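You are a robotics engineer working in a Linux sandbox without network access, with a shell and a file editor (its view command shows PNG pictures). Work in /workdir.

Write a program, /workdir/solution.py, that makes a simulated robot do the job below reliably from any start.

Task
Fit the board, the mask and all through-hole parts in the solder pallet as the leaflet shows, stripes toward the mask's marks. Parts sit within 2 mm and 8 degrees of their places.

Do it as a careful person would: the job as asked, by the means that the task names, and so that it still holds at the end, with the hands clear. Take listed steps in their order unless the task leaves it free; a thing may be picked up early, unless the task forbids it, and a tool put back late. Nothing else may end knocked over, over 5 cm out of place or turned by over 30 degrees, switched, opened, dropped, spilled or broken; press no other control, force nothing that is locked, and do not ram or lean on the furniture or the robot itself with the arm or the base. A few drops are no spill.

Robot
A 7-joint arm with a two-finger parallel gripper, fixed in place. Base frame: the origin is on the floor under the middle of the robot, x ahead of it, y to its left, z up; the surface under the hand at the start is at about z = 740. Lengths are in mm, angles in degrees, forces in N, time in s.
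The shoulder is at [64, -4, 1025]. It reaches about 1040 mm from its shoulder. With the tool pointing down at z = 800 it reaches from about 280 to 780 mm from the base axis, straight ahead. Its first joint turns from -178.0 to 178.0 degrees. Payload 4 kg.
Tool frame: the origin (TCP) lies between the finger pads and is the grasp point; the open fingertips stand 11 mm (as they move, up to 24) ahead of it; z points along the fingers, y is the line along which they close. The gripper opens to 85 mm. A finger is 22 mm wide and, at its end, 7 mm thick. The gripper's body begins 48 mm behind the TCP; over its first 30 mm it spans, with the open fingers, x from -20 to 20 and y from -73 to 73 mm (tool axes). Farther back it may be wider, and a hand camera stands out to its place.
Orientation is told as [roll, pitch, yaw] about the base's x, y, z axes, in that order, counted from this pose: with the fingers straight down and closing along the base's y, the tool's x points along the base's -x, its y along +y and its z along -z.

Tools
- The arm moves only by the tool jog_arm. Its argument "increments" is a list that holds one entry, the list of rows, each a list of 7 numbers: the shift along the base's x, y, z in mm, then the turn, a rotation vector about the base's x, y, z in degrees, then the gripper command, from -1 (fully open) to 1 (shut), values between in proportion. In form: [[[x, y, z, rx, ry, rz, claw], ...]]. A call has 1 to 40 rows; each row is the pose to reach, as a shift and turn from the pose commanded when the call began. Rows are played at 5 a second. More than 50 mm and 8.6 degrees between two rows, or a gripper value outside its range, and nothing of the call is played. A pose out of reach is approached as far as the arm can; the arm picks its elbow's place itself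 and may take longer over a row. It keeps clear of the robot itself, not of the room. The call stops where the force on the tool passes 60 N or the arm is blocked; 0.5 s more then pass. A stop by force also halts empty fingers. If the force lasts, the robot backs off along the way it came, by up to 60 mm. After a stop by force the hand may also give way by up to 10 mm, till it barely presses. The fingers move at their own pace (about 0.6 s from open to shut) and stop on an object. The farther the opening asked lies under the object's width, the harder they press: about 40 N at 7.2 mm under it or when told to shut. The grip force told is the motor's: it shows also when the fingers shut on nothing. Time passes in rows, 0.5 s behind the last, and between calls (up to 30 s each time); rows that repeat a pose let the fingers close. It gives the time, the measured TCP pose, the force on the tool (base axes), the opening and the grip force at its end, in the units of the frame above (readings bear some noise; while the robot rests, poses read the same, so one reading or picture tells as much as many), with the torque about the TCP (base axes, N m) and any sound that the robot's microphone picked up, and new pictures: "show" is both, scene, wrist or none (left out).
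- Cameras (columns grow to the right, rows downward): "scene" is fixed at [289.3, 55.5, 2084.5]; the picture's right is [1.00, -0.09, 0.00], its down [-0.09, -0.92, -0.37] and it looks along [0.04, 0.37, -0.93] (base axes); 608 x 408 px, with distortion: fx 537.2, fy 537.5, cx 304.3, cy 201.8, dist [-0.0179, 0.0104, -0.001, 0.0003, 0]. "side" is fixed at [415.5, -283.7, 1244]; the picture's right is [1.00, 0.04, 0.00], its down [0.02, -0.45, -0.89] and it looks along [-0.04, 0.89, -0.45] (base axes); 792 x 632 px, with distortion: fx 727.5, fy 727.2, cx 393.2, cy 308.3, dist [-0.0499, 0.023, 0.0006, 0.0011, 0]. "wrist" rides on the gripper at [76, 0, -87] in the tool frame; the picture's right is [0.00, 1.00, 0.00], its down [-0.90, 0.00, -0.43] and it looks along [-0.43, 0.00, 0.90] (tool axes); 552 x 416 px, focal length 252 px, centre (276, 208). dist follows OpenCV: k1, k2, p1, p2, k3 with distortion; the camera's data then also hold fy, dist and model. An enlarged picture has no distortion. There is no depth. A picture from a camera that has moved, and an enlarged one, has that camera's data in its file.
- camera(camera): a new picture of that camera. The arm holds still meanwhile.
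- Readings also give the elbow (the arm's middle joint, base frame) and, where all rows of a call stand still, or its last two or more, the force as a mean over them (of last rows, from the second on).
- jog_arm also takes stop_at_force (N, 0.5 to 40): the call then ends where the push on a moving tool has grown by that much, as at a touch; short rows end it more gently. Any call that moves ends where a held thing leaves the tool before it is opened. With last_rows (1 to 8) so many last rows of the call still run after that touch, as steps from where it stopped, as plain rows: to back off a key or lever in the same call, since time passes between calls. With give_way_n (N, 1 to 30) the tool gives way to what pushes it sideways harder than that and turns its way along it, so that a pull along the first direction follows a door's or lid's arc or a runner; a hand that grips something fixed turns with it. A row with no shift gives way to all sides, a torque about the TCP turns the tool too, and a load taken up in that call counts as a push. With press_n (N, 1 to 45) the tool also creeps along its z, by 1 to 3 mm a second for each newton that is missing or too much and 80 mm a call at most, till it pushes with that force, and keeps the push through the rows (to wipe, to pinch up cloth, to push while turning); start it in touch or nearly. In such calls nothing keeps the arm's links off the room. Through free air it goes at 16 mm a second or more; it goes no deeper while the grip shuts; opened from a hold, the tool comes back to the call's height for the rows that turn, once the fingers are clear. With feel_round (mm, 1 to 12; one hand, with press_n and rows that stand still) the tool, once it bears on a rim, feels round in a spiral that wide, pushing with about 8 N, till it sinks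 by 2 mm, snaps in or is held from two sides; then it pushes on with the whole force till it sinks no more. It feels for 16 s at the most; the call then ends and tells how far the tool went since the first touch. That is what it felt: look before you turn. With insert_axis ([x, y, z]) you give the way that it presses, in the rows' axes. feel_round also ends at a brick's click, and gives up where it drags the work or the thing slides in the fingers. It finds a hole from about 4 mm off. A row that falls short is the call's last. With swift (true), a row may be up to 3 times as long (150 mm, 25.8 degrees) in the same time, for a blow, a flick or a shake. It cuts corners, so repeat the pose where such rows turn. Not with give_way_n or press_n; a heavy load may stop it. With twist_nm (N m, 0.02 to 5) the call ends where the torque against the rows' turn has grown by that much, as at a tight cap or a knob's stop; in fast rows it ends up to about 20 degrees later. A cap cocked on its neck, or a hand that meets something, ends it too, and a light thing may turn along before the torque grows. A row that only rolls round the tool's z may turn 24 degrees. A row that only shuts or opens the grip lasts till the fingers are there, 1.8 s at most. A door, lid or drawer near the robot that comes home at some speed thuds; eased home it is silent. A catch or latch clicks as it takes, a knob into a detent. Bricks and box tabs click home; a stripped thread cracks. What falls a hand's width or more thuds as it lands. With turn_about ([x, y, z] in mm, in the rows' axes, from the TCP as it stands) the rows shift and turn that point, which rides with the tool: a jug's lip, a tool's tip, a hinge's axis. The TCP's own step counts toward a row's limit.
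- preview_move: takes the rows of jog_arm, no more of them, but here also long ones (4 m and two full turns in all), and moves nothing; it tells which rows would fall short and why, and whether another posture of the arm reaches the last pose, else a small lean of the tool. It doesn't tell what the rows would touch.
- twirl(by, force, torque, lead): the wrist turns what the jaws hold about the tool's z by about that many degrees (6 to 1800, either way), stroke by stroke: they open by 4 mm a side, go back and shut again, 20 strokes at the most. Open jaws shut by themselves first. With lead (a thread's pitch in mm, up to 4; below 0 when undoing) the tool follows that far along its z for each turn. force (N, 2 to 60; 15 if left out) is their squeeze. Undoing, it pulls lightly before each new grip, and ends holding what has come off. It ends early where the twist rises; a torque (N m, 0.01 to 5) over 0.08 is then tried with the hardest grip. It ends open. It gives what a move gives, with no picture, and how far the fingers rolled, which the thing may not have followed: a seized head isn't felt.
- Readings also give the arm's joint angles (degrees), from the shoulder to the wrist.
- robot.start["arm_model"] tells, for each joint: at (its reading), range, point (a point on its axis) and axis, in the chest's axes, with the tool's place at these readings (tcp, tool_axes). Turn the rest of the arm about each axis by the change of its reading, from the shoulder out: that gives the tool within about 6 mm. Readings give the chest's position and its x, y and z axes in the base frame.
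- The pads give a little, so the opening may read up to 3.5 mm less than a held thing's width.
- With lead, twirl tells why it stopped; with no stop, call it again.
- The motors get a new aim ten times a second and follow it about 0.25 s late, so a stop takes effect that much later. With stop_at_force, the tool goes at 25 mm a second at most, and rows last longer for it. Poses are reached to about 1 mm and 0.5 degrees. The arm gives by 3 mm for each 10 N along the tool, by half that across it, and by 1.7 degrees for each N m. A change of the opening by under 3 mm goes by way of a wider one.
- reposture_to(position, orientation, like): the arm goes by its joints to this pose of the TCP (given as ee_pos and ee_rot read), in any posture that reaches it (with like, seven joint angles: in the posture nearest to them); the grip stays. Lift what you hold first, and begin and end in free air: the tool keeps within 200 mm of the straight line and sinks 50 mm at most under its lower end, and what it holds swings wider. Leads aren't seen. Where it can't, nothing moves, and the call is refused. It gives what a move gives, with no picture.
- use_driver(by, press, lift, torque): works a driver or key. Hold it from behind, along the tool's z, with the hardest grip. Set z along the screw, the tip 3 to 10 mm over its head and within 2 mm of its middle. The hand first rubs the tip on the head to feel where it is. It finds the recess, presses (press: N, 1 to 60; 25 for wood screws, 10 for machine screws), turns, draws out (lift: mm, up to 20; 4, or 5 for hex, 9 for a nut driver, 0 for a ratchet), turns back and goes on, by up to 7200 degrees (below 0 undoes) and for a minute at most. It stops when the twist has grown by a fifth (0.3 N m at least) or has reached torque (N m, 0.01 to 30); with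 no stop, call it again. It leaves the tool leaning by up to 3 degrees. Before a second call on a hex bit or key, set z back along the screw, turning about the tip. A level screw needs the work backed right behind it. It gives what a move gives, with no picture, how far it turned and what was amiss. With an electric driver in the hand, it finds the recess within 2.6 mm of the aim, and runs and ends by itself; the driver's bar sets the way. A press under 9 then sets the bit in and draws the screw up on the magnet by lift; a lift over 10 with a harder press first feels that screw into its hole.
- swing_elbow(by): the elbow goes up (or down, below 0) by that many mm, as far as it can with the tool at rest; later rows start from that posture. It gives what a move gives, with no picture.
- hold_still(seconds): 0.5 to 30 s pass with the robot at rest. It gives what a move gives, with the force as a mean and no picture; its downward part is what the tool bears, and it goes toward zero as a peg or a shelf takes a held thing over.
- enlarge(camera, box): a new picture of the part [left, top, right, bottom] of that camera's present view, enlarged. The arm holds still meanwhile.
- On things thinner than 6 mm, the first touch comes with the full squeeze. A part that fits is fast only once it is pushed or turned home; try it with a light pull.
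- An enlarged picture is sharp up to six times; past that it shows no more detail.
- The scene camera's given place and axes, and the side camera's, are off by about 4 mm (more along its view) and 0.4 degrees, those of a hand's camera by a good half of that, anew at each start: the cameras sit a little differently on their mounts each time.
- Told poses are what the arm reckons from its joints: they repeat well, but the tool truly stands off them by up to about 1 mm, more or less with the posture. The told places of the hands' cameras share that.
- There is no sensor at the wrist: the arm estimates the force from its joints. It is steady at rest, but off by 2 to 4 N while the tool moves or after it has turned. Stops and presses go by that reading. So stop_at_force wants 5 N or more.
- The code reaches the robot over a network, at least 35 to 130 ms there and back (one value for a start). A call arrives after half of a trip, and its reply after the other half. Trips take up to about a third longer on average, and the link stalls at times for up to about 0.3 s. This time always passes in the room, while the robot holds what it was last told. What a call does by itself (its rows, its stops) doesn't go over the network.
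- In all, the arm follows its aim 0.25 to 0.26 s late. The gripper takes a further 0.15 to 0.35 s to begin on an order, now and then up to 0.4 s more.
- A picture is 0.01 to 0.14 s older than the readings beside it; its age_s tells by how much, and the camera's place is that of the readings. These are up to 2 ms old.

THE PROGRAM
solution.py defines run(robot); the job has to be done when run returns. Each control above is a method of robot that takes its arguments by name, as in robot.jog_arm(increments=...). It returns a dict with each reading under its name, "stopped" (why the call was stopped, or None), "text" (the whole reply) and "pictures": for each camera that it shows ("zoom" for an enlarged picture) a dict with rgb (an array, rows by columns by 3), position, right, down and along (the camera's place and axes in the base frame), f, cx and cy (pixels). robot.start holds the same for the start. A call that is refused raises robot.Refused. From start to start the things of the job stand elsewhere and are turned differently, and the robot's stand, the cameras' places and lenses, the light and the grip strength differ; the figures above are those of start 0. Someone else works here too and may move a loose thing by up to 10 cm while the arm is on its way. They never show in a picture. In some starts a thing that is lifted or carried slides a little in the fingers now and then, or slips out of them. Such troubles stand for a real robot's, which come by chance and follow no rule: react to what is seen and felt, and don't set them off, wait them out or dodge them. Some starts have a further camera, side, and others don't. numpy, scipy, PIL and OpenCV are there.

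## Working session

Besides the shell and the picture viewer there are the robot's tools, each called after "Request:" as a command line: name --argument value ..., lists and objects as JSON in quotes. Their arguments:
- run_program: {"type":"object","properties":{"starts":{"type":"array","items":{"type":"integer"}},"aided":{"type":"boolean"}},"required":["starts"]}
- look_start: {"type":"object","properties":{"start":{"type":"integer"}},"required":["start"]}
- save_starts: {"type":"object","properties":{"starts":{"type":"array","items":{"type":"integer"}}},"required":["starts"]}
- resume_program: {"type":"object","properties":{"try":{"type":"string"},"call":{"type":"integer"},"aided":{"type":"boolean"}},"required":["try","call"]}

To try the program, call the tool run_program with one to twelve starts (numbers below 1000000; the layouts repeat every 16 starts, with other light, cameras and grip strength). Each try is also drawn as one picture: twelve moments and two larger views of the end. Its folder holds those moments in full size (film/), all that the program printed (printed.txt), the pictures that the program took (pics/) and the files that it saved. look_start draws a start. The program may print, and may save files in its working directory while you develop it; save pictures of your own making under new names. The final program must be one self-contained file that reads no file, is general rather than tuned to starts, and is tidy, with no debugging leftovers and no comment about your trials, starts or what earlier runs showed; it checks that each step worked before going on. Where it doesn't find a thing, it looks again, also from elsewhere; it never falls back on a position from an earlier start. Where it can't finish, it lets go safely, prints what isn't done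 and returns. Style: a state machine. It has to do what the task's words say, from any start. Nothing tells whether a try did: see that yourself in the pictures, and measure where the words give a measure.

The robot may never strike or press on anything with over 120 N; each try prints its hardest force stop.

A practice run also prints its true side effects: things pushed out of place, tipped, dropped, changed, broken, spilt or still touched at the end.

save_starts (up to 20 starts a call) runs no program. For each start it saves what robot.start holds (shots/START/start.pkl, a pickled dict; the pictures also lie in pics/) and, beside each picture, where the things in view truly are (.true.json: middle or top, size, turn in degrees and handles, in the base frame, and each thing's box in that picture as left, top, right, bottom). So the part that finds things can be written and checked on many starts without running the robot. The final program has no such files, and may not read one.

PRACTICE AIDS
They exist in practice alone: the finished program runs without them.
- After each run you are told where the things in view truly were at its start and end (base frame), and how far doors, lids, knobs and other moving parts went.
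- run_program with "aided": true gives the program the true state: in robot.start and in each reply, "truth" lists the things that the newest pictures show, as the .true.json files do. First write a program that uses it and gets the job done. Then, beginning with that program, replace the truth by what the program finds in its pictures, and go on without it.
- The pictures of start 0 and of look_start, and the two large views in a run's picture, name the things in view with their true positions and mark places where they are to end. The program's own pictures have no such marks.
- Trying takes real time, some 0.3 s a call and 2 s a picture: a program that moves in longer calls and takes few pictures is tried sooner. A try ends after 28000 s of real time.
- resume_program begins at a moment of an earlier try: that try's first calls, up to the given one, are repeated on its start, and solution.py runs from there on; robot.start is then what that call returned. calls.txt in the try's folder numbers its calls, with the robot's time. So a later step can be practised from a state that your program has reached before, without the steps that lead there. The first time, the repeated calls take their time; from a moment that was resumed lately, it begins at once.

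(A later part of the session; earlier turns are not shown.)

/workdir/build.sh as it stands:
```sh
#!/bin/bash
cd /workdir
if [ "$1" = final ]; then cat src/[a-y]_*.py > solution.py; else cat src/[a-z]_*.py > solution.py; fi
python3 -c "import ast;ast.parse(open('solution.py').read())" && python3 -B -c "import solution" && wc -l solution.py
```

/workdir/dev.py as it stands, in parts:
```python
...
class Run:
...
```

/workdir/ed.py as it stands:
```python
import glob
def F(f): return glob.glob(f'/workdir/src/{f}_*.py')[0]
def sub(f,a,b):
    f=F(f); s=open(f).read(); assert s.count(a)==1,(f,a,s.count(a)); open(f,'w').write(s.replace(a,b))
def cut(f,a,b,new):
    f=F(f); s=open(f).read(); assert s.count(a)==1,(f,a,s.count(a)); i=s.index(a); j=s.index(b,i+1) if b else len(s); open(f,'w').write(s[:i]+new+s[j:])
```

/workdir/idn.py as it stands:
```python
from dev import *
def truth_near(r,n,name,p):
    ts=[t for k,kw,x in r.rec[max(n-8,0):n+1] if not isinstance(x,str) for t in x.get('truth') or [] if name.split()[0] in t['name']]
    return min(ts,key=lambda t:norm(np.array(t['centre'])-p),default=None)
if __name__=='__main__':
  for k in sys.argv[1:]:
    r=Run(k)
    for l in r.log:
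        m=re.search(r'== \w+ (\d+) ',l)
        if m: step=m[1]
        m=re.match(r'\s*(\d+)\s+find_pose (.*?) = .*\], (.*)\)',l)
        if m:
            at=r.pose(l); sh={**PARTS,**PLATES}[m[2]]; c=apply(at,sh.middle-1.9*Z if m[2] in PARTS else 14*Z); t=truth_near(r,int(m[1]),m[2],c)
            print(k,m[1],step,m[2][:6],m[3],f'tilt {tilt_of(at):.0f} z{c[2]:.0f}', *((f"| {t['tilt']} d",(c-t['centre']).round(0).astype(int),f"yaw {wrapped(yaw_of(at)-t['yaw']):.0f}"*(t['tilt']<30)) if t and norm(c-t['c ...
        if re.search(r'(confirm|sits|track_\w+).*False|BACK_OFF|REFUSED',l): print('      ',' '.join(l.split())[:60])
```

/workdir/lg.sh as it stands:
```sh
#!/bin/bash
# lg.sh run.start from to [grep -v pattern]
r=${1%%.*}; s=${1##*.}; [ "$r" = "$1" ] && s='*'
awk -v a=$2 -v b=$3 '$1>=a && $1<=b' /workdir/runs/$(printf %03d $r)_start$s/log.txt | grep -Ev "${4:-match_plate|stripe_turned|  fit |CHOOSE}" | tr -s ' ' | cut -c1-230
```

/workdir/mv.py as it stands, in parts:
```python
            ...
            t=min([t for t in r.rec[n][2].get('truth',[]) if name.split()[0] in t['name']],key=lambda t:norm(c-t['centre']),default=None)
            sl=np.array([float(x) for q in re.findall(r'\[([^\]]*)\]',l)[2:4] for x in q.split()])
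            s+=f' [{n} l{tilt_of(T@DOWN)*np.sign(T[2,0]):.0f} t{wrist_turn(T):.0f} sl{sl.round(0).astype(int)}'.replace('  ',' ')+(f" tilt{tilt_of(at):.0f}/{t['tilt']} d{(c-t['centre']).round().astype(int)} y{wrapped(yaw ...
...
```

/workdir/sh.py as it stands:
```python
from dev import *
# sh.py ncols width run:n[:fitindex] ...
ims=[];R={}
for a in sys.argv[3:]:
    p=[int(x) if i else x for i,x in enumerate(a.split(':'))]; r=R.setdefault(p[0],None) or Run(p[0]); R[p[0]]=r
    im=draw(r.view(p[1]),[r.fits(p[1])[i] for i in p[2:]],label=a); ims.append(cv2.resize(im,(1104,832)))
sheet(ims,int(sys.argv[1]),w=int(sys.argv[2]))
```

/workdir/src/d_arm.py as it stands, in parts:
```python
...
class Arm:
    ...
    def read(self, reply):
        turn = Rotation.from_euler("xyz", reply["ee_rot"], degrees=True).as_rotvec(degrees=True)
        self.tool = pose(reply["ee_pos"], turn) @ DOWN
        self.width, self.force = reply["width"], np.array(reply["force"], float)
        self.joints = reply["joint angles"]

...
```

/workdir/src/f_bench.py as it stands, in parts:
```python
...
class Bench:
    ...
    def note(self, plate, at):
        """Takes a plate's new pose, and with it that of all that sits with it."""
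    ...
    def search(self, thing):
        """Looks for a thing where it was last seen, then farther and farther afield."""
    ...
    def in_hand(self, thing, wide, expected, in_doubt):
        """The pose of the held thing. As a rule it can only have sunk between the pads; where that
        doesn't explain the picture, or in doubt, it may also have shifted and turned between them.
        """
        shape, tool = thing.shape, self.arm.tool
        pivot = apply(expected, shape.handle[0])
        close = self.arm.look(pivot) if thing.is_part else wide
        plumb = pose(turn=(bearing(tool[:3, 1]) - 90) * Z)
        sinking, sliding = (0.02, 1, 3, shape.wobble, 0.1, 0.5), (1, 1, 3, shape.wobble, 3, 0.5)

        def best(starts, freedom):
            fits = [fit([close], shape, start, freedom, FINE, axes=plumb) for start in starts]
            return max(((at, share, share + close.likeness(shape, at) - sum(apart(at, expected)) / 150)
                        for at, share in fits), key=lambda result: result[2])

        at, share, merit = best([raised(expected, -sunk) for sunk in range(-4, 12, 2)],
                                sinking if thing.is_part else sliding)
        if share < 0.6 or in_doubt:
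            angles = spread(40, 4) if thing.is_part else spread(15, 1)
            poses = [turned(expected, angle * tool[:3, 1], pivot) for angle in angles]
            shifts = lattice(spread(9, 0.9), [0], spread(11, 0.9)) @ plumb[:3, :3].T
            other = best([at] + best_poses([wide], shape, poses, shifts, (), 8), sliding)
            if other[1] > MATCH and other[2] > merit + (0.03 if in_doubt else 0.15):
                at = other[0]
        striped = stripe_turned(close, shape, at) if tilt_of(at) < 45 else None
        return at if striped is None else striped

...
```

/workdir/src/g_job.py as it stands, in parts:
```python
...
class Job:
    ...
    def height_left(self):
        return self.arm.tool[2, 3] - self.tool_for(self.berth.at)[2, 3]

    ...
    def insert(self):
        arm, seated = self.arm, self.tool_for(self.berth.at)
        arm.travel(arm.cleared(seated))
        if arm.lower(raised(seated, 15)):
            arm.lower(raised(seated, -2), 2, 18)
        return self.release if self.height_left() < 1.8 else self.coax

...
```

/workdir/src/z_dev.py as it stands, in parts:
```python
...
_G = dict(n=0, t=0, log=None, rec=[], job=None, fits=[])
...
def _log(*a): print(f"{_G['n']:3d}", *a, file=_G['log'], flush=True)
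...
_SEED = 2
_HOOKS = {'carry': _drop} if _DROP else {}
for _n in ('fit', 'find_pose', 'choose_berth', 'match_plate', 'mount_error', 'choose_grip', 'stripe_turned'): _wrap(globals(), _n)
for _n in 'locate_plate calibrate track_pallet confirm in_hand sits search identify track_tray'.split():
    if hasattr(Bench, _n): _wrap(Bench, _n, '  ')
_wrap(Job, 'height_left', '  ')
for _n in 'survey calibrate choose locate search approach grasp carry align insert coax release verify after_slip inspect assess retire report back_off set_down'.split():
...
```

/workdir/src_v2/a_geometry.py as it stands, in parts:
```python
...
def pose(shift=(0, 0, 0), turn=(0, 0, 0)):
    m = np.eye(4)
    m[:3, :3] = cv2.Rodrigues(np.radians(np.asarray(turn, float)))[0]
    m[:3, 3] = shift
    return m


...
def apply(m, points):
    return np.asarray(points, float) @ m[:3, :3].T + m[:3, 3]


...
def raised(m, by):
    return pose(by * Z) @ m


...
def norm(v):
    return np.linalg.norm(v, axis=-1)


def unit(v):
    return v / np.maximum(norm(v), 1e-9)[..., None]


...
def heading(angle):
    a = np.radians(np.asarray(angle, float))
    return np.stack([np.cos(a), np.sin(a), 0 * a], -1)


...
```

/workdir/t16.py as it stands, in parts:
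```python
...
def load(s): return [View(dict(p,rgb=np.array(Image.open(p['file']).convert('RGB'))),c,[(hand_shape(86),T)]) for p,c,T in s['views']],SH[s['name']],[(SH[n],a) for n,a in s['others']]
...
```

Request:
run_program --starts '[2,6,11,12,100,101,103,104,106,111]' --aided true

```text
start 2: the program ran to its end; ended at 605 s after 378 calls; force stops 0; side effects: none; picture: runs/017_start2/film.png
truly, at the start (base frame, mm): black solder pallet middle [349.0, 633.0, 751.0], turned -34.0 degrees; green power board middle [38.0, 737.0, 754.0], turned -52.0 degrees; beige placing mask middle [175.0, 864.0, 754.0], turned -48.0 degrees; blue transformer middle [553.0, 512.0, 762.0], turned -49.0 degrees; large black capacitor middle [513.0, 476.0, 765.0], turned -49.0 degrees; large black capacitor middle [549.0, 436.0, 765.0], turned -49.0 degrees; large black capacitor middle [584.0, 395.0, 765.0], turned -49.0 degrees; purple capacitor middle [633.0, 422.0, 761.0], turned -49.0 degrees; purple capacitor middle [661.0, 391.0, 761.0], turned -49.0 degrees; upright ring choke middle [598.0, 461.0, 764.0], turned -49.0 degrees; yellow film capacitor middle [619.0, 356.0, 758.0], turned -49.0 degrees; yellow film capacitor middle [587.0, 329.0, 758.0], turned -49.0 degrees; black power relay middle [481.0, 449.0, 758.0], turned -49.0 degrees; black power relay middle [517.0, 408.0, 758.0], turned -49.0 degrees; black power relay middle [553.0, 368.0, 758.0], turned -49.0 degrees; grey screw terminal middle [451.0, 422.0, 757.0], turned -49.0 degrees
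truly, at the end (base frame, mm): black solder pallet middle [349.0, 633.0, 751.0], turned -34.0 degrees; green power board middle [349.0, 633.0, 764.0], turned -34.0 degrees; beige placing mask middle [349.0, 633.0, 766.0], turned -34.0 degrees; blue transformer middle [311.0, 717.0, 765.0], turned -34.0 degrees; large black capacitor middle [358.0, 685.0, 768.0], turned -34.0 degrees; large black capacitor middle [396.0, 659.0, 768.0], turned -34.0 degrees; large black capacitor middle [434.0, 634.0, 768.0], turned -34.0 degrees; purple capacitor middle [398.0, 609.0, 764.0], turned -34.0 degrees; purple capacitor middle [426.0, 591.0, 764.0], turned -34.0 degrees; upright ring choke middle [287.0, 684.0, 767.0], turned -34.0 degrees; yellow film capacitor middle [265.0, 660.0, 761.0], turned -34.0 degrees; yellow film capacitor middle [300.0, 636.0, 761.0], turned -34.0 degrees; black power relay middle [335.0, 612.0, 761.0], turned -34.0 degrees; black power relay middle [405.0, 565.0, 761.0], turned -34.0 degrees; black power relay middle [370.0, 589.0, 761.0], turned -34.0 degrees; grey screw terminal middle [281.0, 608.0, 760.0], turned -34.0 degrees
All is fitted.
0 loc MOVE ok
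1 loc MOVE ok
15 DROP loc MOVE ok
calls 378 t 605.4 real 746 cpu 67

start 6: the program ran to its end; ended at 592 s after 379 calls; force stops 0; side effects: none; picture: runs/017_start6/film.png
truly, at the start (base frame, mm): black solder pallet middle [353.0, 620.0, 751.0], turned -43.0 degrees; green power board middle [27.0, 719.0, 754.0], turned -49.0 degrees; beige placing mask middle [189.0, 860.0, 754.0], turned -33.0 degrees; blue transformer middle [510.0, 452.0, 762.0], turned -58.0 degrees; large black capacitor middle [464.0, 424.0, 765.0], turned -58.0 degrees; large black capacitor middle [493.0, 378.0, 765.0], turned -58.0 degrees; large black capacitor middle [522.0, 332.0, 765.0], turned -58.0 degrees; purple capacitor middle [574.0, 351.0, 761.0], turned -58.0 degrees; purple capacitor middle [596.0, 315.0, 761.0], turned -58.0 degrees; upright ring choke middle [546.0, 395.0, 764.0], turned -58.0 degrees; yellow film capacitor middle [549.0, 288.0, 758.0], turned -58.0 degrees; yellow film capacitor middle [513.0, 266.0, 758.0], turned -58.0 degrees; black power relay middle [429.0, 401.0, 758.0], turned -58.0 degrees; black power relay middle [457.0, 356.0, 758.0], turned -58.0 degrees; black power relay middle [486.0, 310.0, 758.0], turned -58.0 degrees; grey screw terminal middle [395.0, 380.0, 757.0], turned -58.0 degrees
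truly, at the end (base frame, mm): black solder pallet middle [353.0, 620.0, 751.0], turned -43.0 degrees; green power board middle [353.0, 620.0, 764.0], turned -43.0 degrees; beige placing mask middle [353.0, 620.0, 766.0], turned -43.0 degrees; blue transformer middle [329.0, 708.0, 765.0], turned -43.0 degrees; large black capacitor middle [370.0, 670.0, 768.0], turned -43.0 degrees; large black capacitor middle [404.0, 639.0, 768.0], turned -43.0 degrees; large black capacitor middle [437.0, 608.0, 768.0], turned -43.0 degrees; purple capacitor middle [398.0, 589.0, 764.0], turned -42.0 degrees; purple capacitor middle [424.0, 566.0, 764.0], turned -43.0 degrees; upright ring choke middle [300.0, 680.0, 767.0], turned -42.0 degrees; yellow film capacitor middle [274.0, 659.0, 761.0], turned -43.0 degrees; yellow film capacitor middle [306.0, 630.0, 761.0], turned -43.0 degrees; black power relay middle [336.0, 602.0, 761.0], turned -43.0 degrees; black power relay middle [398.0, 545.0, 761.0], turned -43.0 degrees; black power relay middle [367.0, 573.0, 761.0], turned -43.0 degrees; grey screw terminal middle [282.0, 605.0, 760.0], turned -43.0 degrees
All is fitted.
0 loc MOVE ok
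1 loc MOVE ok
3 MOVE coax carry align inser coax ok
8 MOVE coax carry align inser ok
calls 379 t 591.6 real 768 cpu 35

start 11: the program ran to its end; ended at 897 s after 462 calls; force stops 0; side effects: none; picture: runs/017_start11/film.png
truly, at the start (base frame, mm): black solder pallet middle [312.0, 605.0, 751.0], turned -56.0 degrees; green power board middle [1.0, 748.0, 754.0], turned -43.0 degrees; beige placing mask middle [151.0, 868.0, 754.0], turned -43.0 degrees; blue transformer middle [511.0, 470.0, 762.0], turned -51.0 degrees; large black capacitor middle [470.0, 436.0, 765.0], turned -51.0 degrees; large black capacitor middle [504.0, 394.0, 765.0], turned -51.0 degrees; large black capacitor middle [538.0, 353.0, 765.0], turned -51.0 degrees; purple capacitor middle [587.0, 377.0, 761.0], turned -51.0 degrees; purple capacitor middle [614.0, 345.0, 761.0], turned -51.0 degrees; upright ring choke middle [555.0, 418.0, 764.0], turned -51.0 degrees; yellow film capacitor middle [571.0, 312.0, 758.0], turned -51.0 degrees; yellow film capacitor middle [539.0, 286.0, 758.0], turned -51.0 degrees; black power relay middle [437.0, 410.0, 758.0], turned -51.0 degrees; black power relay middle [471.0, 368.0, 758.0], turned -51.0 degrees; black power relay middle [506.0, 326.0, 758.0], turned -51.0 degrees; grey screw terminal middle [406.0, 384.0, 757.0], turned -51.0 degrees
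truly, at the end (base frame, mm): black solder pallet middle [312.0, 605.0, 751.0], turned -55.0 degrees; green power board middle [312.0, 605.0, 764.0], turned -55.0 degrees; beige placing mask middle [312.0, 605.0, 766.0], turned -55.0 degrees; blue transformer middle [307.0, 696.0, 765.0], turned -55.0 degrees; large black capacitor middle [339.0, 650.0, 768.0], turned -52.0 degrees; large black capacitor middle [365.0, 612.0, 768.0], turned -54.0 degrees; large black capacitor middle [391.0, 574.0, 768.0], turned -55.0 degrees; purple capacitor middle [349.0, 565.0, 764.0], turned -56.0 degrees; purple capacitor middle [368.0, 537.0, 764.0], turned -55.0 degrees; upright ring choke middle [273.0, 675.0, 767.0], turned -55.0 degrees; yellow film capacitor middle [244.0, 660.0, 761.0], turned -55.0 degrees; yellow film capacitor middle [267.0, 625.0, 761.0], turned -55.0 degrees; black power relay middle [291.0, 591.0, 761.0], turned -55.0 degrees; black power relay middle [339.0, 521.0, 761.0], turned -55.0 degrees; black power relay middle [315.0, 556.0, 761.0], turned -55.0 degrees; grey screw terminal middle [239.0, 606.0, 760.0], turned -55.0 degrees
All is fitted.
0 loc MOVE ok
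1 loc MOVE ok
3 MOVE coax ok
13 DROP locat searc asses appro locat searc asses MOVE coax carry align inser ok
calls 462 t 896.6 real 1120 cpu 170

start 12: the program ran to its end; ended at 651 s after 402 calls; force stops 0; side effects: none; picture: runs/017_start12/film.png
truly, at the start (base frame, mm): black solder pallet middle [312.0, 618.0, 751.0], turned -52.0 degrees; green power board middle [29.0, 734.0, 754.0], turned -45.0 degrees; beige placing mask middle [163.0, 854.0, 754.0], turned -44.0 degrees; blue transformer middle [486.0, 472.0, 762.0], turned -50.0 degrees; large black capacitor middle [445.0, 437.0, 765.0], turned -50.0 degrees; large black capacitor middle [480.0, 396.0, 765.0], turned -50.0 degrees; large black capacitor middle [515.0, 355.0, 765.0], turned -50.0 degrees; purple capacitor middle [564.0, 381.0, 761.0], turned -50.0 degrees; purple capacitor middle [591.0, 349.0, 761.0], turned -50.0 degrees; upright ring choke middle [530.0, 420.0, 764.0], turned -50.0 degrees; yellow film capacitor middle [548.0, 315.0, 758.0], turned -50.0 degrees; yellow film capacitor middle [516.0, 288.0, 758.0], turned -50.0 degrees; black power relay middle [413.0, 410.0, 758.0], turned -50.0 degrees; black power relay middle [448.0, 369.0, 758.0], turned -50.0 degrees; black power relay middle [483.0, 328.0, 758.0], turned -50.0 degrees; grey screw terminal middle [382.0, 384.0, 757.0], turned -50.0 degrees
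truly, at the end (base frame, mm): black solder pallet middle [312.0, 618.0, 751.0], turned -52.0 degrees; green power board middle [312.0, 618.0, 764.0], turned -52.0 degrees; beige placing mask middle [312.0, 618.0, 766.0], turned -52.0 degrees; blue transformer middle [302.0, 710.0, 765.0], turned -52.0 degrees; large black capacitor middle [337.0, 665.0, 768.0], turned -52.0 degrees; large black capacitor middle [365.0, 629.0, 768.0], turned -52.0 degrees; large black capacitor middle [393.0, 593.0, 768.0], turned -52.0 degrees; purple capacitor middle [351.0, 581.0, 764.0], turned -53.0 degrees; purple capacitor middle [372.0, 554.0, 764.0], turned -52.0 degrees; upright ring choke middle [269.0, 687.0, 767.0], turned -52.0 degrees; yellow film capacitor middle [240.0, 670.0, 761.0], turned -53.0 degrees; yellow film capacitor middle [267.0, 636.0, 761.0], turned -52.0 degrees; black power relay middle [292.0, 604.0, 761.0], turned -52.0 degrees; black power relay middle [344.0, 537.0, 761.0], turned -52.0 degrees; black power relay middle [318.0, 570.0, 761.0], turned -52.0 degrees; grey screw terminal middle [239.0, 615.0, 760.0], turned -52.0 degrees
All is fitted.
0 loc MOVE ok
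1 loc DROP loc MOVE coax carry align inser ok
8 MOVE coax ok
calls 402 t 651.1 real 806 cpu 52

start 100: the program ran to its end; ended at 564 s after 368 calls; force stops 0; side effects: none; picture: runs/017_start100/film.png
truly, at the start (base frame, mm): black solder pallet middle [296.0, 578.0, 751.0], turned -41.0 degrees; green power board middle [44.0, 738.0, 754.0], turned -31.0 degrees; beige placing mask middle [194.0, 859.0, 754.0], turned -45.0 degrees; blue transformer middle [498.0, 467.0, 762.0], turned -32.0 degrees; large black capacitor middle [470.0, 421.0, 765.0], turned -32.0 degrees; large black capacitor middle [516.0, 393.0, 765.0], turned -32.0 degrees; large black capacitor middle [562.0, 365.0, 765.0], turned -32.0 degrees; purple capacitor middle [600.0, 404.0, 761.0], turned -32.0 degrees; purple capacitor middle [636.0, 382.0, 761.0], turned -32.0 degrees; upright ring choke middle [556.0, 432.0, 764.0], turned -32.0 degrees; yellow film capacitor middle [606.0, 338.0, 758.0], turned -32.0 degrees; yellow film capacitor middle [584.0, 302.0, 758.0], turned -32.0 degrees; black power relay middle [448.0, 386.0, 758.0], turned -32.0 degrees; black power relay middle [494.0, 357.0, 758.0], turned -32.0 degrees; black power relay middle [540.0, 329.0, 758.0], turned -32.0 degrees; grey screw terminal middle [427.0, 352.0, 757.0], turned -32.0 degrees
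truly, at the end (base frame, mm): black solder pallet middle [297.0, 578.0, 751.0], turned -41.0 degrees; green power board middle [297.0, 578.0, 764.0], turned -41.0 degrees; beige placing mask middle [297.0, 578.0, 766.0], turned -41.0 degrees; blue transformer middle [270.0, 666.0, 765.0], turned -42.0 degrees; large black capacitor middle [312.0, 629.0, 768.0], turned -41.0 degrees; large black capacitor middle [346.0, 599.0, 768.0], turned -41.0 degrees; large black capacitor middle [381.0, 568.0, 768.0], turned -41.0 degrees; purple capacitor middle [343.0, 549.0, 764.0], turned -41.0 degrees; purple capacitor middle [368.0, 527.0, 764.0], turned -41.0 degrees; upright ring choke middle [242.0, 638.0, 767.0], turned -41.0 degrees; yellow film capacitor middle [217.0, 615.0, 761.0], turned -41.0 degrees; yellow film capacitor middle [249.0, 587.0, 761.0], turned -41.0 degrees; black power relay middle [280.0, 560.0, 761.0], turned -41.0 degrees; black power relay middle [343.0, 505.0, 761.0], turned -42.0 degrees; black power relay middle [312.0, 532.0, 761.0], turned -42.0 degrees; grey screw terminal middle [226.0, 562.0, 760.0], turned -42.0 degrees
All is fitted.
0 loc MOVE ok
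1 loc MOVE ok
calls 368 t 564.2 real 662 cpu 38

start 101: the program ran to its end; ended at 882 s after 457 calls; force stops 0; side effects: none; picture: runs/017_start101/film.png
truly, at the start (base frame, mm): black solder pallet middle [306.0, 584.0, 751.0], turned -45.0 degrees; green power board middle [42.0, 719.0, 754.0], turned -52.0 degrees; beige placing mask middle [160.0, 871.0, 754.0], turned -45.0 degrees; blue transformer middle [545.0, 499.0, 762.0], turned -24.0 degrees; large black capacitor middle [523.0, 449.0, 765.0], turned -24.0 degrees; large black capacitor middle [572.0, 427.0, 765.0], turned -24.0 degrees; large black capacitor middle [622.0, 405.0, 765.0], turned -24.0 degrees; purple capacitor middle [655.0, 449.0, 761.0], turned -24.0 degrees; purple capacitor middle [693.0, 432.0, 761.0], turned -24.0 degrees; upright ring choke middle [607.0, 471.0, 764.0], turned -24.0 degrees; yellow film capacitor middle [669.0, 384.0, 758.0], turned -24.0 degrees; yellow film capacitor middle [652.0, 345.0, 758.0], turned -24.0 degrees; black power relay middle [506.0, 411.0, 758.0], turned -24.0 degrees; black power relay middle [555.0, 389.0, 758.0], turned -24.0 degrees; black power relay middle [604.0, 367.0, 758.0], turned -24.0 degrees; grey screw terminal middle [489.0, 375.0, 757.0], turned -24.0 degrees
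truly, at the end (base frame, mm): black solder pallet middle [306.0, 584.0, 751.0], turned -45.0 degrees; green power board middle [306.0, 584.0, 764.0], turned -45.0 degrees; beige placing mask middle [306.0, 584.0, 766.0], turned -45.0 degrees; blue transformer middle [285.0, 673.0, 765.0], turned -45.0 degrees; large black capacitor middle [325.0, 633.0, 768.0], turned -45.0 degrees; large black capacitor middle [357.0, 601.0, 768.0], turned -45.0 degrees; large black capacitor middle [390.0, 568.0, 768.0], turned -45.0 degrees; purple capacitor middle [350.0, 551.0, 764.0], turned -46.0 degrees; purple capacitor middle [374.0, 527.0, 764.0], turned -45.0 degrees; upright ring choke middle [255.0, 646.0, 767.0], turned -45.0 degrees; yellow film capacitor middle [229.0, 626.0, 761.0], turned -45.0 degrees; yellow film capacitor middle [259.0, 596.0, 761.0], turned -45.0 degrees; black power relay middle [289.0, 566.0, 761.0], turned -45.0 degrees; black power relay middle [348.0, 507.0, 761.0], turned -45.0 degrees; black power relay middle [318.0, 537.0, 761.0], turned -45.0 degrees; grey screw terminal middle [235.0, 572.0, 760.0], turned -45.0 degrees
All is fitted.
0 loc MOVE ok
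1 loc MOVE ok
5 DROP loc MOVE ok
6 MOVE coax ok
14 DROP locat searc asses MOVE coax relea loc MOVE ok
calls 457 t 881.5 real 1028 cpu 153

start 103: the program ran to its end; ended at 571 s after 365 calls; force stops 0; side effects: none; picture: runs/017_start103/film.png
truly, at the start (base frame, mm): black solder pallet middle [339.0, 627.0, 751.0], turned -55.0 degrees; green power board middle [40.0, 732.0, 754.0], turned -36.0 degrees; beige placing mask middle [170.0, 863.0, 754.0], turned -45.0 degrees; blue transformer middle [554.0, 500.0, 762.0], turned -52.0 degrees; large black capacitor middle [511.0, 467.0, 765.0], turned -52.0 degrees; large black capacitor middle [544.0, 424.0, 765.0], turned -52.0 degrees; large black capacitor middle [577.0, 382.0, 765.0], turned -52.0 degrees; purple capacitor middle [627.0, 405.0, 761.0], turned -52.0 degrees; purple capacitor middle [652.0, 372.0, 761.0], turned -52.0 degrees; upright ring choke middle [595.0, 446.0, 764.0], turned -52.0 degrees; yellow film capacitor middle [608.0, 340.0, 758.0], turned -52.0 degrees; yellow film capacitor middle [575.0, 315.0, 758.0], turned -52.0 degrees; black power relay middle [478.0, 442.0, 758.0], turned -52.0 degrees; black power relay middle [510.0, 399.0, 758.0], turned -52.0 degrees; black power relay middle [543.0, 356.0, 758.0], turned -52.0 degrees; grey screw terminal middle [446.0, 417.0, 757.0], turned -52.0 degrees
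truly, at the end (base frame, mm): black solder pallet middle [339.0, 627.0, 751.0], turned -55.0 degrees; green power board middle [339.0, 627.0, 764.0], turned -55.0 degrees; beige placing mask middle [339.0, 627.0, 766.0], turned -55.0 degrees; blue transformer middle [334.0, 719.0, 765.0], turned -55.0 degrees; large black capacitor middle [366.0, 673.0, 768.0], turned -54.0 degrees; large black capacitor middle [392.0, 636.0, 768.0], turned -54.0 degrees; large black capacitor middle [419.0, 598.0, 768.0], turned -54.0 degrees; purple capacitor middle [377.0, 588.0, 764.0], turned -54.0 degrees; purple capacitor middle [397.0, 560.0, 764.0], turned -54.0 degrees; upright ring choke middle [300.0, 697.0, 767.0], turned -55.0 degrees; yellow film capacitor middle [270.0, 682.0, 761.0], turned -55.0 degrees; yellow film capacitor middle [295.0, 647.0, 761.0], turned -55.0 degrees; black power relay middle [319.0, 613.0, 761.0], turned -55.0 degrees; black power relay middle [368.0, 545.0, 761.0], turned -55.0 degrees; black power relay middle [343.0, 579.0, 761.0], turned -55.0 degrees; grey screw terminal middle [266.0, 628.0, 760.0], turned -55.0 degrees
All is fitted.
0 loc MOVE ok
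1 loc MOVE ok
8 MOVE coax ok
calls 365 t 570.6 real 688 cpu 38

start 104: the program ran to its end; ended at 607 s after 382 calls; force stops 0; side effects: none; picture: runs/017_start104/film.png
truly, at the start (base frame, mm): black solder pallet middle [330.0, 612.0, 751.0], turned -39.0 degrees; green power board middle [38.0, 727.0, 754.0], turned -45.0 degrees; beige placing mask middle [154.0, 868.0, 754.0], turned -42.0 degrees; blue transformer middle [567.0, 517.0, 762.0], turned -49.0 degrees; large black capacitor middle [526.0, 482.0, 765.0], turned -49.0 degrees; large black capacitor middle [561.0, 441.0, 765.0], turned -49.0 degrees; large black capacitor middle [596.0, 400.0, 765.0], turned -49.0 degrees; purple capacitor middle [645.0, 426.0, 761.0], turned -49.0 degrees; purple capacitor middle [672.0, 394.0, 761.0], turned -49.0 degrees; upright ring choke middle [611.0, 465.0, 764.0], turned -49.0 degrees; yellow film capacitor middle [630.0, 360.0, 758.0], turned -49.0 degrees; yellow film capacitor middle [598.0, 333.0, 758.0], turned -49.0 degrees; black power relay middle [494.0, 454.0, 758.0], turned -49.0 degrees; black power relay middle [529.0, 413.0, 758.0], turned -49.0 degrees; black power relay middle [564.0, 372.0, 758.0], turned -49.0 degrees; grey screw terminal middle [464.0, 428.0, 757.0], turned -49.0 degrees
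truly, at the end (base frame, mm): black solder pallet middle [329.0, 610.0, 751.0], turned -39.0 degrees; green power board middle [329.0, 610.0, 764.0], turned -39.0 degrees; beige placing mask middle [329.0, 610.0, 766.0], turned -39.0 degrees; blue transformer middle [299.0, 696.0, 765.0], turned -39.0 degrees; large black capacitor middle [342.0, 662.0, 768.0], turned -38.0 degrees; large black capacitor middle [378.0, 632.0, 768.0], turned -38.0 degrees; large black capacitor middle [414.0, 604.0, 768.0], turned -38.0 degrees; purple capacitor middle [376.0, 582.0, 764.0], turned -38.0 degrees; purple capacitor middle [403.0, 562.0, 764.0], turned -38.0 degrees; upright ring choke middle [272.0, 667.0, 767.0], turned -39.0 degrees; yellow film capacitor middle [248.0, 643.0, 761.0], turned -38.0 degrees; yellow film capacitor middle [281.0, 617.0, 761.0], turned -39.0 degrees; black power relay middle [313.0, 591.0, 761.0], turned -39.0 degrees; black power relay middle [379.0, 538.0, 761.0], turned -39.0 degrees; black power relay middle [346.0, 564.0, 761.0], turned -39.0 degrees; grey screw terminal middle [259.0, 590.0, 760.0], turned -39.0 degrees
All is fitted.
0 loc MOVE ok
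1 loc MOVE ok
2 MOVE coax carry align inser ok
calls 382 t 606.8 real 740 cpu 38

start 106: the program ran to its end; ended at 610 s after 372 calls; force stops 0; side effects: none; picture: runs/017_start106/film.png
truly, at the start (base frame, mm): black solder pallet middle [295.0, 595.0, 751.0], turned -45.0 degrees; green power board middle [42.0, 719.0, 754.0], turned -48.0 degrees; beige placing mask middle [170.0, 863.0, 754.0], turned -45.0 degrees; blue transformer middle [466.0, 424.0, 762.0], turned -28.0 degrees; large black capacitor middle [440.0, 376.0, 765.0], turned -28.0 degrees; large black capacitor middle [488.0, 351.0, 765.0], turned -28.0 degrees; large black capacitor middle [536.0, 326.0, 765.0], turned -28.0 degrees; purple capacitor middle [572.0, 368.0, 761.0], turned -28.0 degrees; purple capacitor middle [609.0, 348.0, 761.0], turned -28.0 degrees; upright ring choke middle [526.0, 392.0, 764.0], turned -28.0 degrees; yellow film capacitor middle [582.0, 301.0, 758.0], turned -28.0 degrees; yellow film capacitor middle [562.0, 264.0, 758.0], turned -28.0 degrees; black power relay middle [421.0, 339.0, 758.0], turned -28.0 degrees; black power relay middle [468.0, 314.0, 758.0], turned -28.0 degrees; black power relay middle [516.0, 289.0, 758.0], turned -28.0 degrees; grey screw terminal middle [402.0, 304.0, 757.0], turned -28.0 degrees
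truly, at the end (base frame, mm): black solder pallet middle [295.0, 595.0, 751.0], turned -45.0 degrees; green power board middle [295.0, 595.0, 764.0], turned -45.0 degrees; beige placing mask middle [295.0, 595.0, 766.0], turned -45.0 degrees; blue transformer middle [275.0, 685.0, 765.0], turned -45.0 degrees; large black capacitor middle [314.0, 645.0, 768.0], turned -45.0 degrees; large black capacitor middle [346.0, 612.0, 768.0], turned -45.0 degrees; large black capacitor middle [379.0, 579.0, 768.0], turned -45.0 degrees; purple capacitor middle [339.0, 562.0, 764.0], turned -45.0 degrees; purple capacitor middle [363.0, 538.0, 764.0], turned -45.0 degrees; upright ring choke middle [245.0, 657.0, 767.0], turned -45.0 degrees; yellow film capacitor middle [219.0, 637.0, 761.0], turned -45.0 degrees; yellow film capacitor middle [248.0, 607.0, 761.0], turned -45.0 degrees; black power relay middle [278.0, 578.0, 761.0], turned -45.0 degrees; black power relay middle [337.0, 518.0, 761.0], turned -45.0 degrees; black power relay middle [307.0, 548.0, 761.0], turned -45.0 degrees; grey screw terminal middle [224.0, 584.0, 760.0], turned -45.0 degrees
All is fitted.
0 loc MOVE ok
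1 loc MOVE coax carry align inser ok
8 MOVE coax ok
calls 372 t 610.4 real 767 cpu 38

start 111: the program ran to its end; ended at 594 s after 366 calls; force stops 0; side effects: none; picture: runs/017_start111/film.png
truly, at the start (base frame, mm): black solder pallet middle [340.0, 634.0, 751.0], turned -36.0 degrees; green power board middle [20.0, 752.0, 754.0], turned -40.0 degrees; beige placing mask middle [173.0, 862.0, 754.0], turned -43.0 degrees; blue transformer middle [469.0, 435.0, 762.0], turned -29.0 degrees; large black capacitor middle [443.0, 387.0, 765.0], turned -29.0 degrees; large black capacitor middle [490.0, 361.0, 765.0], turned -29.0 degrees; large black capacitor middle [537.0, 335.0, 765.0], turned -29.0 degrees; purple capacitor middle [574.0, 376.0, 761.0], turned -29.0 degrees; purple capacitor middle [610.0, 355.0, 761.0], turned -29.0 degrees; upright ring choke middle [528.0, 401.0, 764.0], turned -29.0 degrees; yellow film capacitor middle [582.0, 309.0, 758.0], turned -29.0 degrees; yellow film capacitor middle [562.0, 273.0, 758.0], turned -29.0 degrees; black power relay middle [422.0, 351.0, 758.0], turned -29.0 degrees; black power relay middle [469.0, 324.0, 758.0], turned -29.0 degrees; black power relay middle [516.0, 298.0, 758.0], turned -29.0 degrees; grey screw terminal middle [402.0, 316.0, 757.0], turned -29.0 degrees
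truly, at the end (base frame, mm): black solder pallet middle [340.0, 635.0, 751.0], turned -36.0 degrees; green power board middle [340.0, 635.0, 764.0], turned -36.0 degrees; beige placing mask middle [340.0, 635.0, 766.0], turned -36.0 degrees; blue transformer middle [306.0, 720.0, 765.0], turned -36.0 degrees; large black capacitor middle [351.0, 687.0, 768.0], turned -36.0 degrees; large black capacitor middle [388.0, 659.0, 768.0], turned -37.0 degrees; large black capacitor middle [425.0, 632.0, 768.0], turned -37.0 degrees; purple capacitor middle [388.0, 609.0, 764.0], turned -36.0 degrees; purple capacitor middle [415.0, 589.0, 764.0], turned -36.0 degrees; upright ring choke middle [280.0, 688.0, 767.0], turned -36.0 degrees; yellow film capacitor middle [257.0, 665.0, 761.0], turned -37.0 degrees; yellow film capacitor middle [291.0, 640.0, 761.0], turned -37.0 degrees; black power relay middle [325.0, 615.0, 761.0], turned -37.0 degrees; black power relay middle [393.0, 565.0, 761.0], turned -36.0 degrees; black power relay middle [359.0, 590.0, 761.0], turned -36.0 degrees; grey screw terminal middle [271.0, 612.0, 760.0], turned -36.0 degrees
All is fitted.
0 loc MOVE ok
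1 loc MOVE ok
8 MOVE coax ok
calls 366 t 593.5 real 719 cpu 36
```

```bash
cd /workdir && cp -r src src_v3; python3 mv.py 17.2 17.6 17.11 17.12 17.101 17.103 17.104 17.106 17.111 | grep " C" | cut -c1-260
```

```text
17.6 3 large 25 37 0.00  [88 l15 t14 sl[ 0 0 -1 0 0 0] tilt0/1 d[-1  0  2] y-0] 2.36 C 2.36 [97 l16 t13 sl[-2 0 2 0 -1 0] tilt1/0 d[-1 -1  0] y-0] 4.74 C 4.74 0.24
17.6 8 ring  29 41 0.00  [194 l10 t-26 sl[ 0 1 -2 0 0 0] tilt0/1 d[-1  0  2] y-0] 2.52 C 2.52 2.42 [203 l10 t-26 sl[-1 0 1 -1 -1 0] tilt1/1 d[-1  0  0] y0] 0.62
17.11 3 large 25 37 0.00  [94 l11 t-3 sl[0 0 0 0 0 0] tilt0/0 d[0 0 0] y-0] 1.86 C 1.86
17.11 13 relay 15 27 0.00  [367 l60 t87 sl[0 0 0 0 0 0] tilt0/2 d[1 0 3] y0] 3.21 C 3.21 2.71 [376 l60 t87 sl[-1 0 2 0 1 0] tilt0/1 d[1 0 2] y-0] 1.48
17.12 1 mask 30 42 0.00  [61 l40 t-46 sl[ 0 -1 0 0 0 0] tilt0/0 d[0 0 0] y-0] 4.34 C 4.34 [69 l40 t-46 sl[-3 0 3 0 -1 0] tilt0/0 d[ 0  0 -1] y-0] 0.32
17.12 8 ring  29 41 0.00  [203 l10 t-38 sl[ 0 0 -1 0 0 0] tilt0/0 d[0 0 1] y0] 1.94 C 1.94 1.34
17.101 6 purpl 18 30 0.00  [168 l15 t-53 sl[0 0 0 0 0 0] tilt0/0 d[-1  0  1] y-0] 5.22 C 5.22 0.32
17.101 14 screw 23 35 1.10  [361 l55 t44 sl[1 1 0 0 0 0] tilt0/1 d[ 0  1 -1] y-0] 2.10 C 2.10 -1.40
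17.103 8 ring  29 41 0.00  [182 l15 t-40 sl[0 0 1 0 0 0] tilt0/0 d[ 0  0 -1] y-0] 4.08 C 4.08 -1.22
17.104 2 trans 41 53 0.00  [74 l15 t-23 sl[ 0 0 -2 0 0 0] tilt0/0 d[1 0 3] y-1] 2.89 C 2.89 2.69 [83 l15 t-23 sl[-1 0 2 0 0 0] tilt1/1 d[ 0 -1  0] y0] 0.94
17.106 1 mask 30 42 0.00  [49 l40 t-38 sl[-1 0 2 0 2 0] tilt2/2 d[0 0 0] y-0] 4.31 C 4.31 [56 l38 t-37 sl[0 0 0 0 3 0] tilt3/3 d[ 0 -1  0] y-0] -0.09
17.106 8 ring  29 41 0.00  [191 l5 t-31 sl[ 0 1 -1 -6 0 0] tilt6/8 d[1 0 1] y-0] 2.08 C 2.08 1.28
17.111 8 ring  29 41 0.00  [185 l10 t-20 sl[ 0 0 -1 0 0 0] tilt0/0 d[0 0 1] y-0] 1.82 C 1.82 1.52
```

```bash
cd /workdir && cat > t22.py <<'E'
from idn import *
for k in sys.argv[1:]:
    r=Run(k); s=''; first=False
    for l in r.log:
        if '== GRASP' in l: first=True
        if ' in_hand' in l and first:
            sl=np.array([float(x) for q in re.findall(r'\[([^\]]*)\]',l)[2:4] for x in q.split()]); s+=f' {sl[2]:.1f}'
        if 'height_left' in l and first: s+=f'/{float(l.split()[-1]):.1f}'; first=False
    print(k,s.replace('0.','.'))
E
python3 t22.py 17.6 17.12 17.100 17.104 17.111; ./lg.sh 17.104 66 78 "match_plate|stripe|==|fit mask" | cut -c1-175 | awk '!/fit/ || ++n<5 || n==7'; python3 sh.py 2 500 17.104:69:0 17.104:74:2
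```

```text
17.6  -.1/.6 -.3/.1 -.4/1.6 -1.0/2.4 -.3/1.8 -.5/1.5 .1/.9 -.0/.8 -1.5/2.5 .2/1.0 .2/1.0 .9/.3 -.5/1.4 .5/-.0 .2/.7 -.6/1.3 .3/.5
17.12  .5/.6 .2/4.3 .5/.7 .7/.1 .1/1.0 -.4/1.4 -.4/1.3 .0/.7 -.9/1.9 -.0/.4 .1/.6 -.2/1.0 -.1/1.1 4.2/.7 -.1/1.1 .3/.5 .3/.4
17.100  -.9/1.6 .4/.4 .9/.0 .7/-.4 -.1/.6 .3/.2 -.3/.1 .0/.6 -.0/.7 -.2/.3 -.3/.6 .4/-.2 -.0/.3 .0/.3 .0/.4 .1/.3 .3/.0
17.104  .1/.4 .3/-.1 -1.8/2.9 .1/.5 .1/.7 .4/.4 -.8/1.1 .3/-.0 -.3/.9 -.8/1.3 .4/-.2 .3/.2 .1/.4 -.2/.5 -.2/.4 -.1/.6 .5/-.1
17.111  -.1/.7 .2/.1 -.0/1.1 .8/.2 .4/.3 .1/.4 -.4/1.0 -.1/.7 -1.0/1.8 -.1/.6 .3/.4 .2/.3 -.1/.1 -.6/1.0 .2/.2 .2/.2 -.1/.8
 66 fit transformer = ([566.63 516.38 749.81] [ 0.04 -0. -49.59], 1.00) d [ 0.86 -0.04 -0.01] [ 0.04 -0. -0.04] 
 66 fit transformer = ([566.63 516.38 749.81] [ 0.04 -0. -49.59], 1.00) d [-0.01 0.17 -0.01] [ 0.04 -0. -0.04] 
 66 confirm transformer = True 
 67 jog 10 [ 0.5 -0.7 -37.8 0.1 -0.1 -0. -0.2] 14 -> [562.1, 513.0, 784.0] [-0.1, 14.8, -139.5] F [1.6, -0.2, 0.1] w 52.7 j7 -15 t 128.4 
 68 fit transformer = ([566.65 516.25 749.8 ] [ 0.07 0. -49.59], 1.00) d [ 0.11 -0.08 -0.01] [ 0.03 0. -0.01] 
 68 fit transformer = ([566.65 516.25 749.8 ] [ 0.07 0. -49.59], 1.00) d [ 0.11 -0.08 -0.01] [ 0.03 0. -0.01] 
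 68 confirm transformer = True 
 69 jog 4 [ 0. 0. 0. -0. 0. -0. 1.] -> [562.7, 513.0, 785.1] [-0.2, 15.2, -139.6] F [1.3, -0.2, 1.0] w 40.7 j7 -15 t 130.4 
 70 jog 5 [ 0. 0. 8. -0. 0. -0. 1.] -> [562.5, 512.6, 793.2] [-0.1, 15.1, -139.5] F [2.3, 0.3, -2.8] w 40.7 j7 -15 t 132.8 
 71 jog 22 [-265.6 180.3 42.5 0.1 -0.1 10.1 1. ] -> [296.9, 693.6, 835.5] [-0.3, 15.1, -129.6] F [2.3, -0.5, -1.3] w 40.7 j7 -31 t 137.9 
 72 jog 1 [ 0. 0. 0. -0. -0. -0. 1.] -> [297.0, 693.7, 835.3] [-0.3, 15.2, -129.6] F [2.1, 0.0, -1.3] w 40.7 j7 -31 t 139.4 
 74 fit transformer = ([300.49 697.44 801.89] [ 0.08 0.2 -39.52], 0.73) d [0.48 0. 1.89] [ 0.01 -0.09 0. ] 
 74 in_hand transformer = [300.49 697.44 801.89] [ 0.08 0.2 -39.52] slid [ 0.49 0.46 -1.82] [-0.08 0.01 -0.03] 
 75 track_pallet transformer = True 
 75 choose_berth = Berth 0.00 [300.05 697.49 752. ] [ 0. 0. -39.53] 
 76 jog 4 [-0.5 0.5 -1.9 0. 0. -0. 1. ] -> [296.1, 693.7, 832.7] [-0.3, 15.1, -129.6] F [0.6, -0.2, -1.6] w 40.7 j7 -31 t 141.4 
 77 jog 9 [ 0.1 0. -32.7 -0. -0. -0. 1. ] 14 -> [296.3, 694.2, 800.2] [-0.3, 15.1, -129.6] F [1.6, -0.3, -2.3] w 40.7 j7 -32 t 143.7 
 78 jog 11 [ 0. 0. -17. -0. -0. 0. 1.] 18 -> [297.0, 694.4, 788.3] [-0.3, 15.3, -129.6] F [0.1, -0.2, 4.9] w 40.7 j7 -32 t 146.5 
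 78 height_left = 2.89 
 78 height_left = 2.89 Traceback (most recent call last):
  File "/workdir/sh.py", line 6, in <module>
    im=draw(r.view(p[1]),[r.fits(p[1])[i] for i in p[2:]],label=a); ims.append(cv2.resize(im,(1104,832)))
            ~~~~~~^^^^^^
  File "/workdir/dev.py", line 42, in view
    p=next(iter(s.reply(n)['pictures'].values())); last=next(r for k,kw,r in s.rec[n::-1] if 'ee_pos' in r)
StopIteration
```

View /workdir/v/a.png

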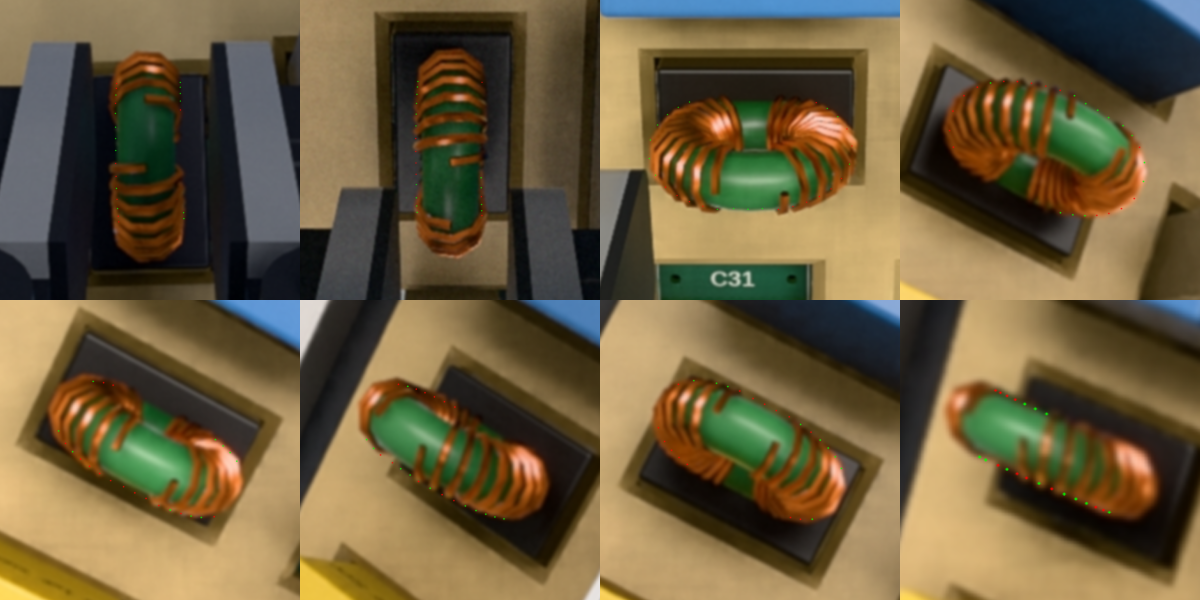

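```bash
cd /workdir && python3 - <<'E'
from ed import *
sub('f','''        if share < 0.6 or in_doubt:
''','''        sunk = pivot[2] - apply(at, shape.handle[0])[2]
        if sunk < 1.2 and not in_doubt:
            at = raised(at, sunk)
        if share < 0.6 or in_doubt:
''')
sub('g','self.height_left() < 1.8','self.height_left() < 2.1')
E
cat > moved.py <<'E'
import pickle,glob,numpy as np,re,sys
for d in sorted(glob.glob(sys.argv[1])):
    try: rec=pickle.load(open(d+'/rec.pkl','rb')); log=open(d+'/log.txt').read()
    except Exception: continue
    first={}; out={}
    for n,(k,kw,x) in enumerate(rec):
        for t in (x.get('truth') or []) if not isinstance(x,str) else []:
            nm=t['name'].split()[-1]; step={'pallet':16,'board':0,'mask':1,'transformer':2,'choke':8}.get(nm)
            m=step is not None and re.search(rf'(\d+) == CARRY {step} ',log)
            if not m or n>int(m[1]): continue
            dd=np.array(t['centre'])-first.setdefault(nm,t['centre'])
            if np.linalg.norm(dd)>8 and nm not in out: out[nm]=(n,dd[:2].tolist())
    if out: print(d[5:],out)
E
python3 moved.py 'runs/01[1-7]*'
```

```text
011_start4 {'board': (21, [-34.0, 48.0])}
012_start10 {'board': (23, [-72.0, 63.0])}
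015_start4 {'choke': (453, [-188.0, 88.0])}
```

```bash
cd /workdir && python3 - <<'E'
from ed import *
sub('z','''_HOOKS = {'carry': _drop} if _DROP else {}
''','''_SHAKE = 0.45
def _shake(which):
    def hook(job):
        g = _G.setdefault('rng', np.random.default_rng(int(job.robot.start['pictures']['wrist']['rgb'].sum()) + _SEED))
        seen = _G.setdefault('shaken', set()); b = job.bench
        if (job.thing, which) in seen or job.thing.is_part and g.uniform() > _SHAKE: return seen.add((job.thing, which))
        seen.add((job.thing, which))
        p = b.pallet if which == 'carry' else b.tray if job.thing.is_part else job.thing
        d, a = heading(g.uniform(0, 360)) * g.uniform(20, 100), g.uniform(-20, 20)
        if d @ unit(p.at[:3, 3] * (1, 1, 0)) > 10 and p is not b.tray: d = -d
        b.note(p, pose(d) @ p.at @ pose(turn=a * Z)); _log('  SHAKEN', p.name, d, a); _G['trail'].append(('S' + p.name, job.steps.index(job.thing), 0))
    return hook
_HOOKS = {'carry': _drop} if _DROP else {'carry': _shake('carry'), 'approach': _shake('approach')} if _SHAKE else {}
''')
E
./build.sh
```

```text
2012 solution.py
```

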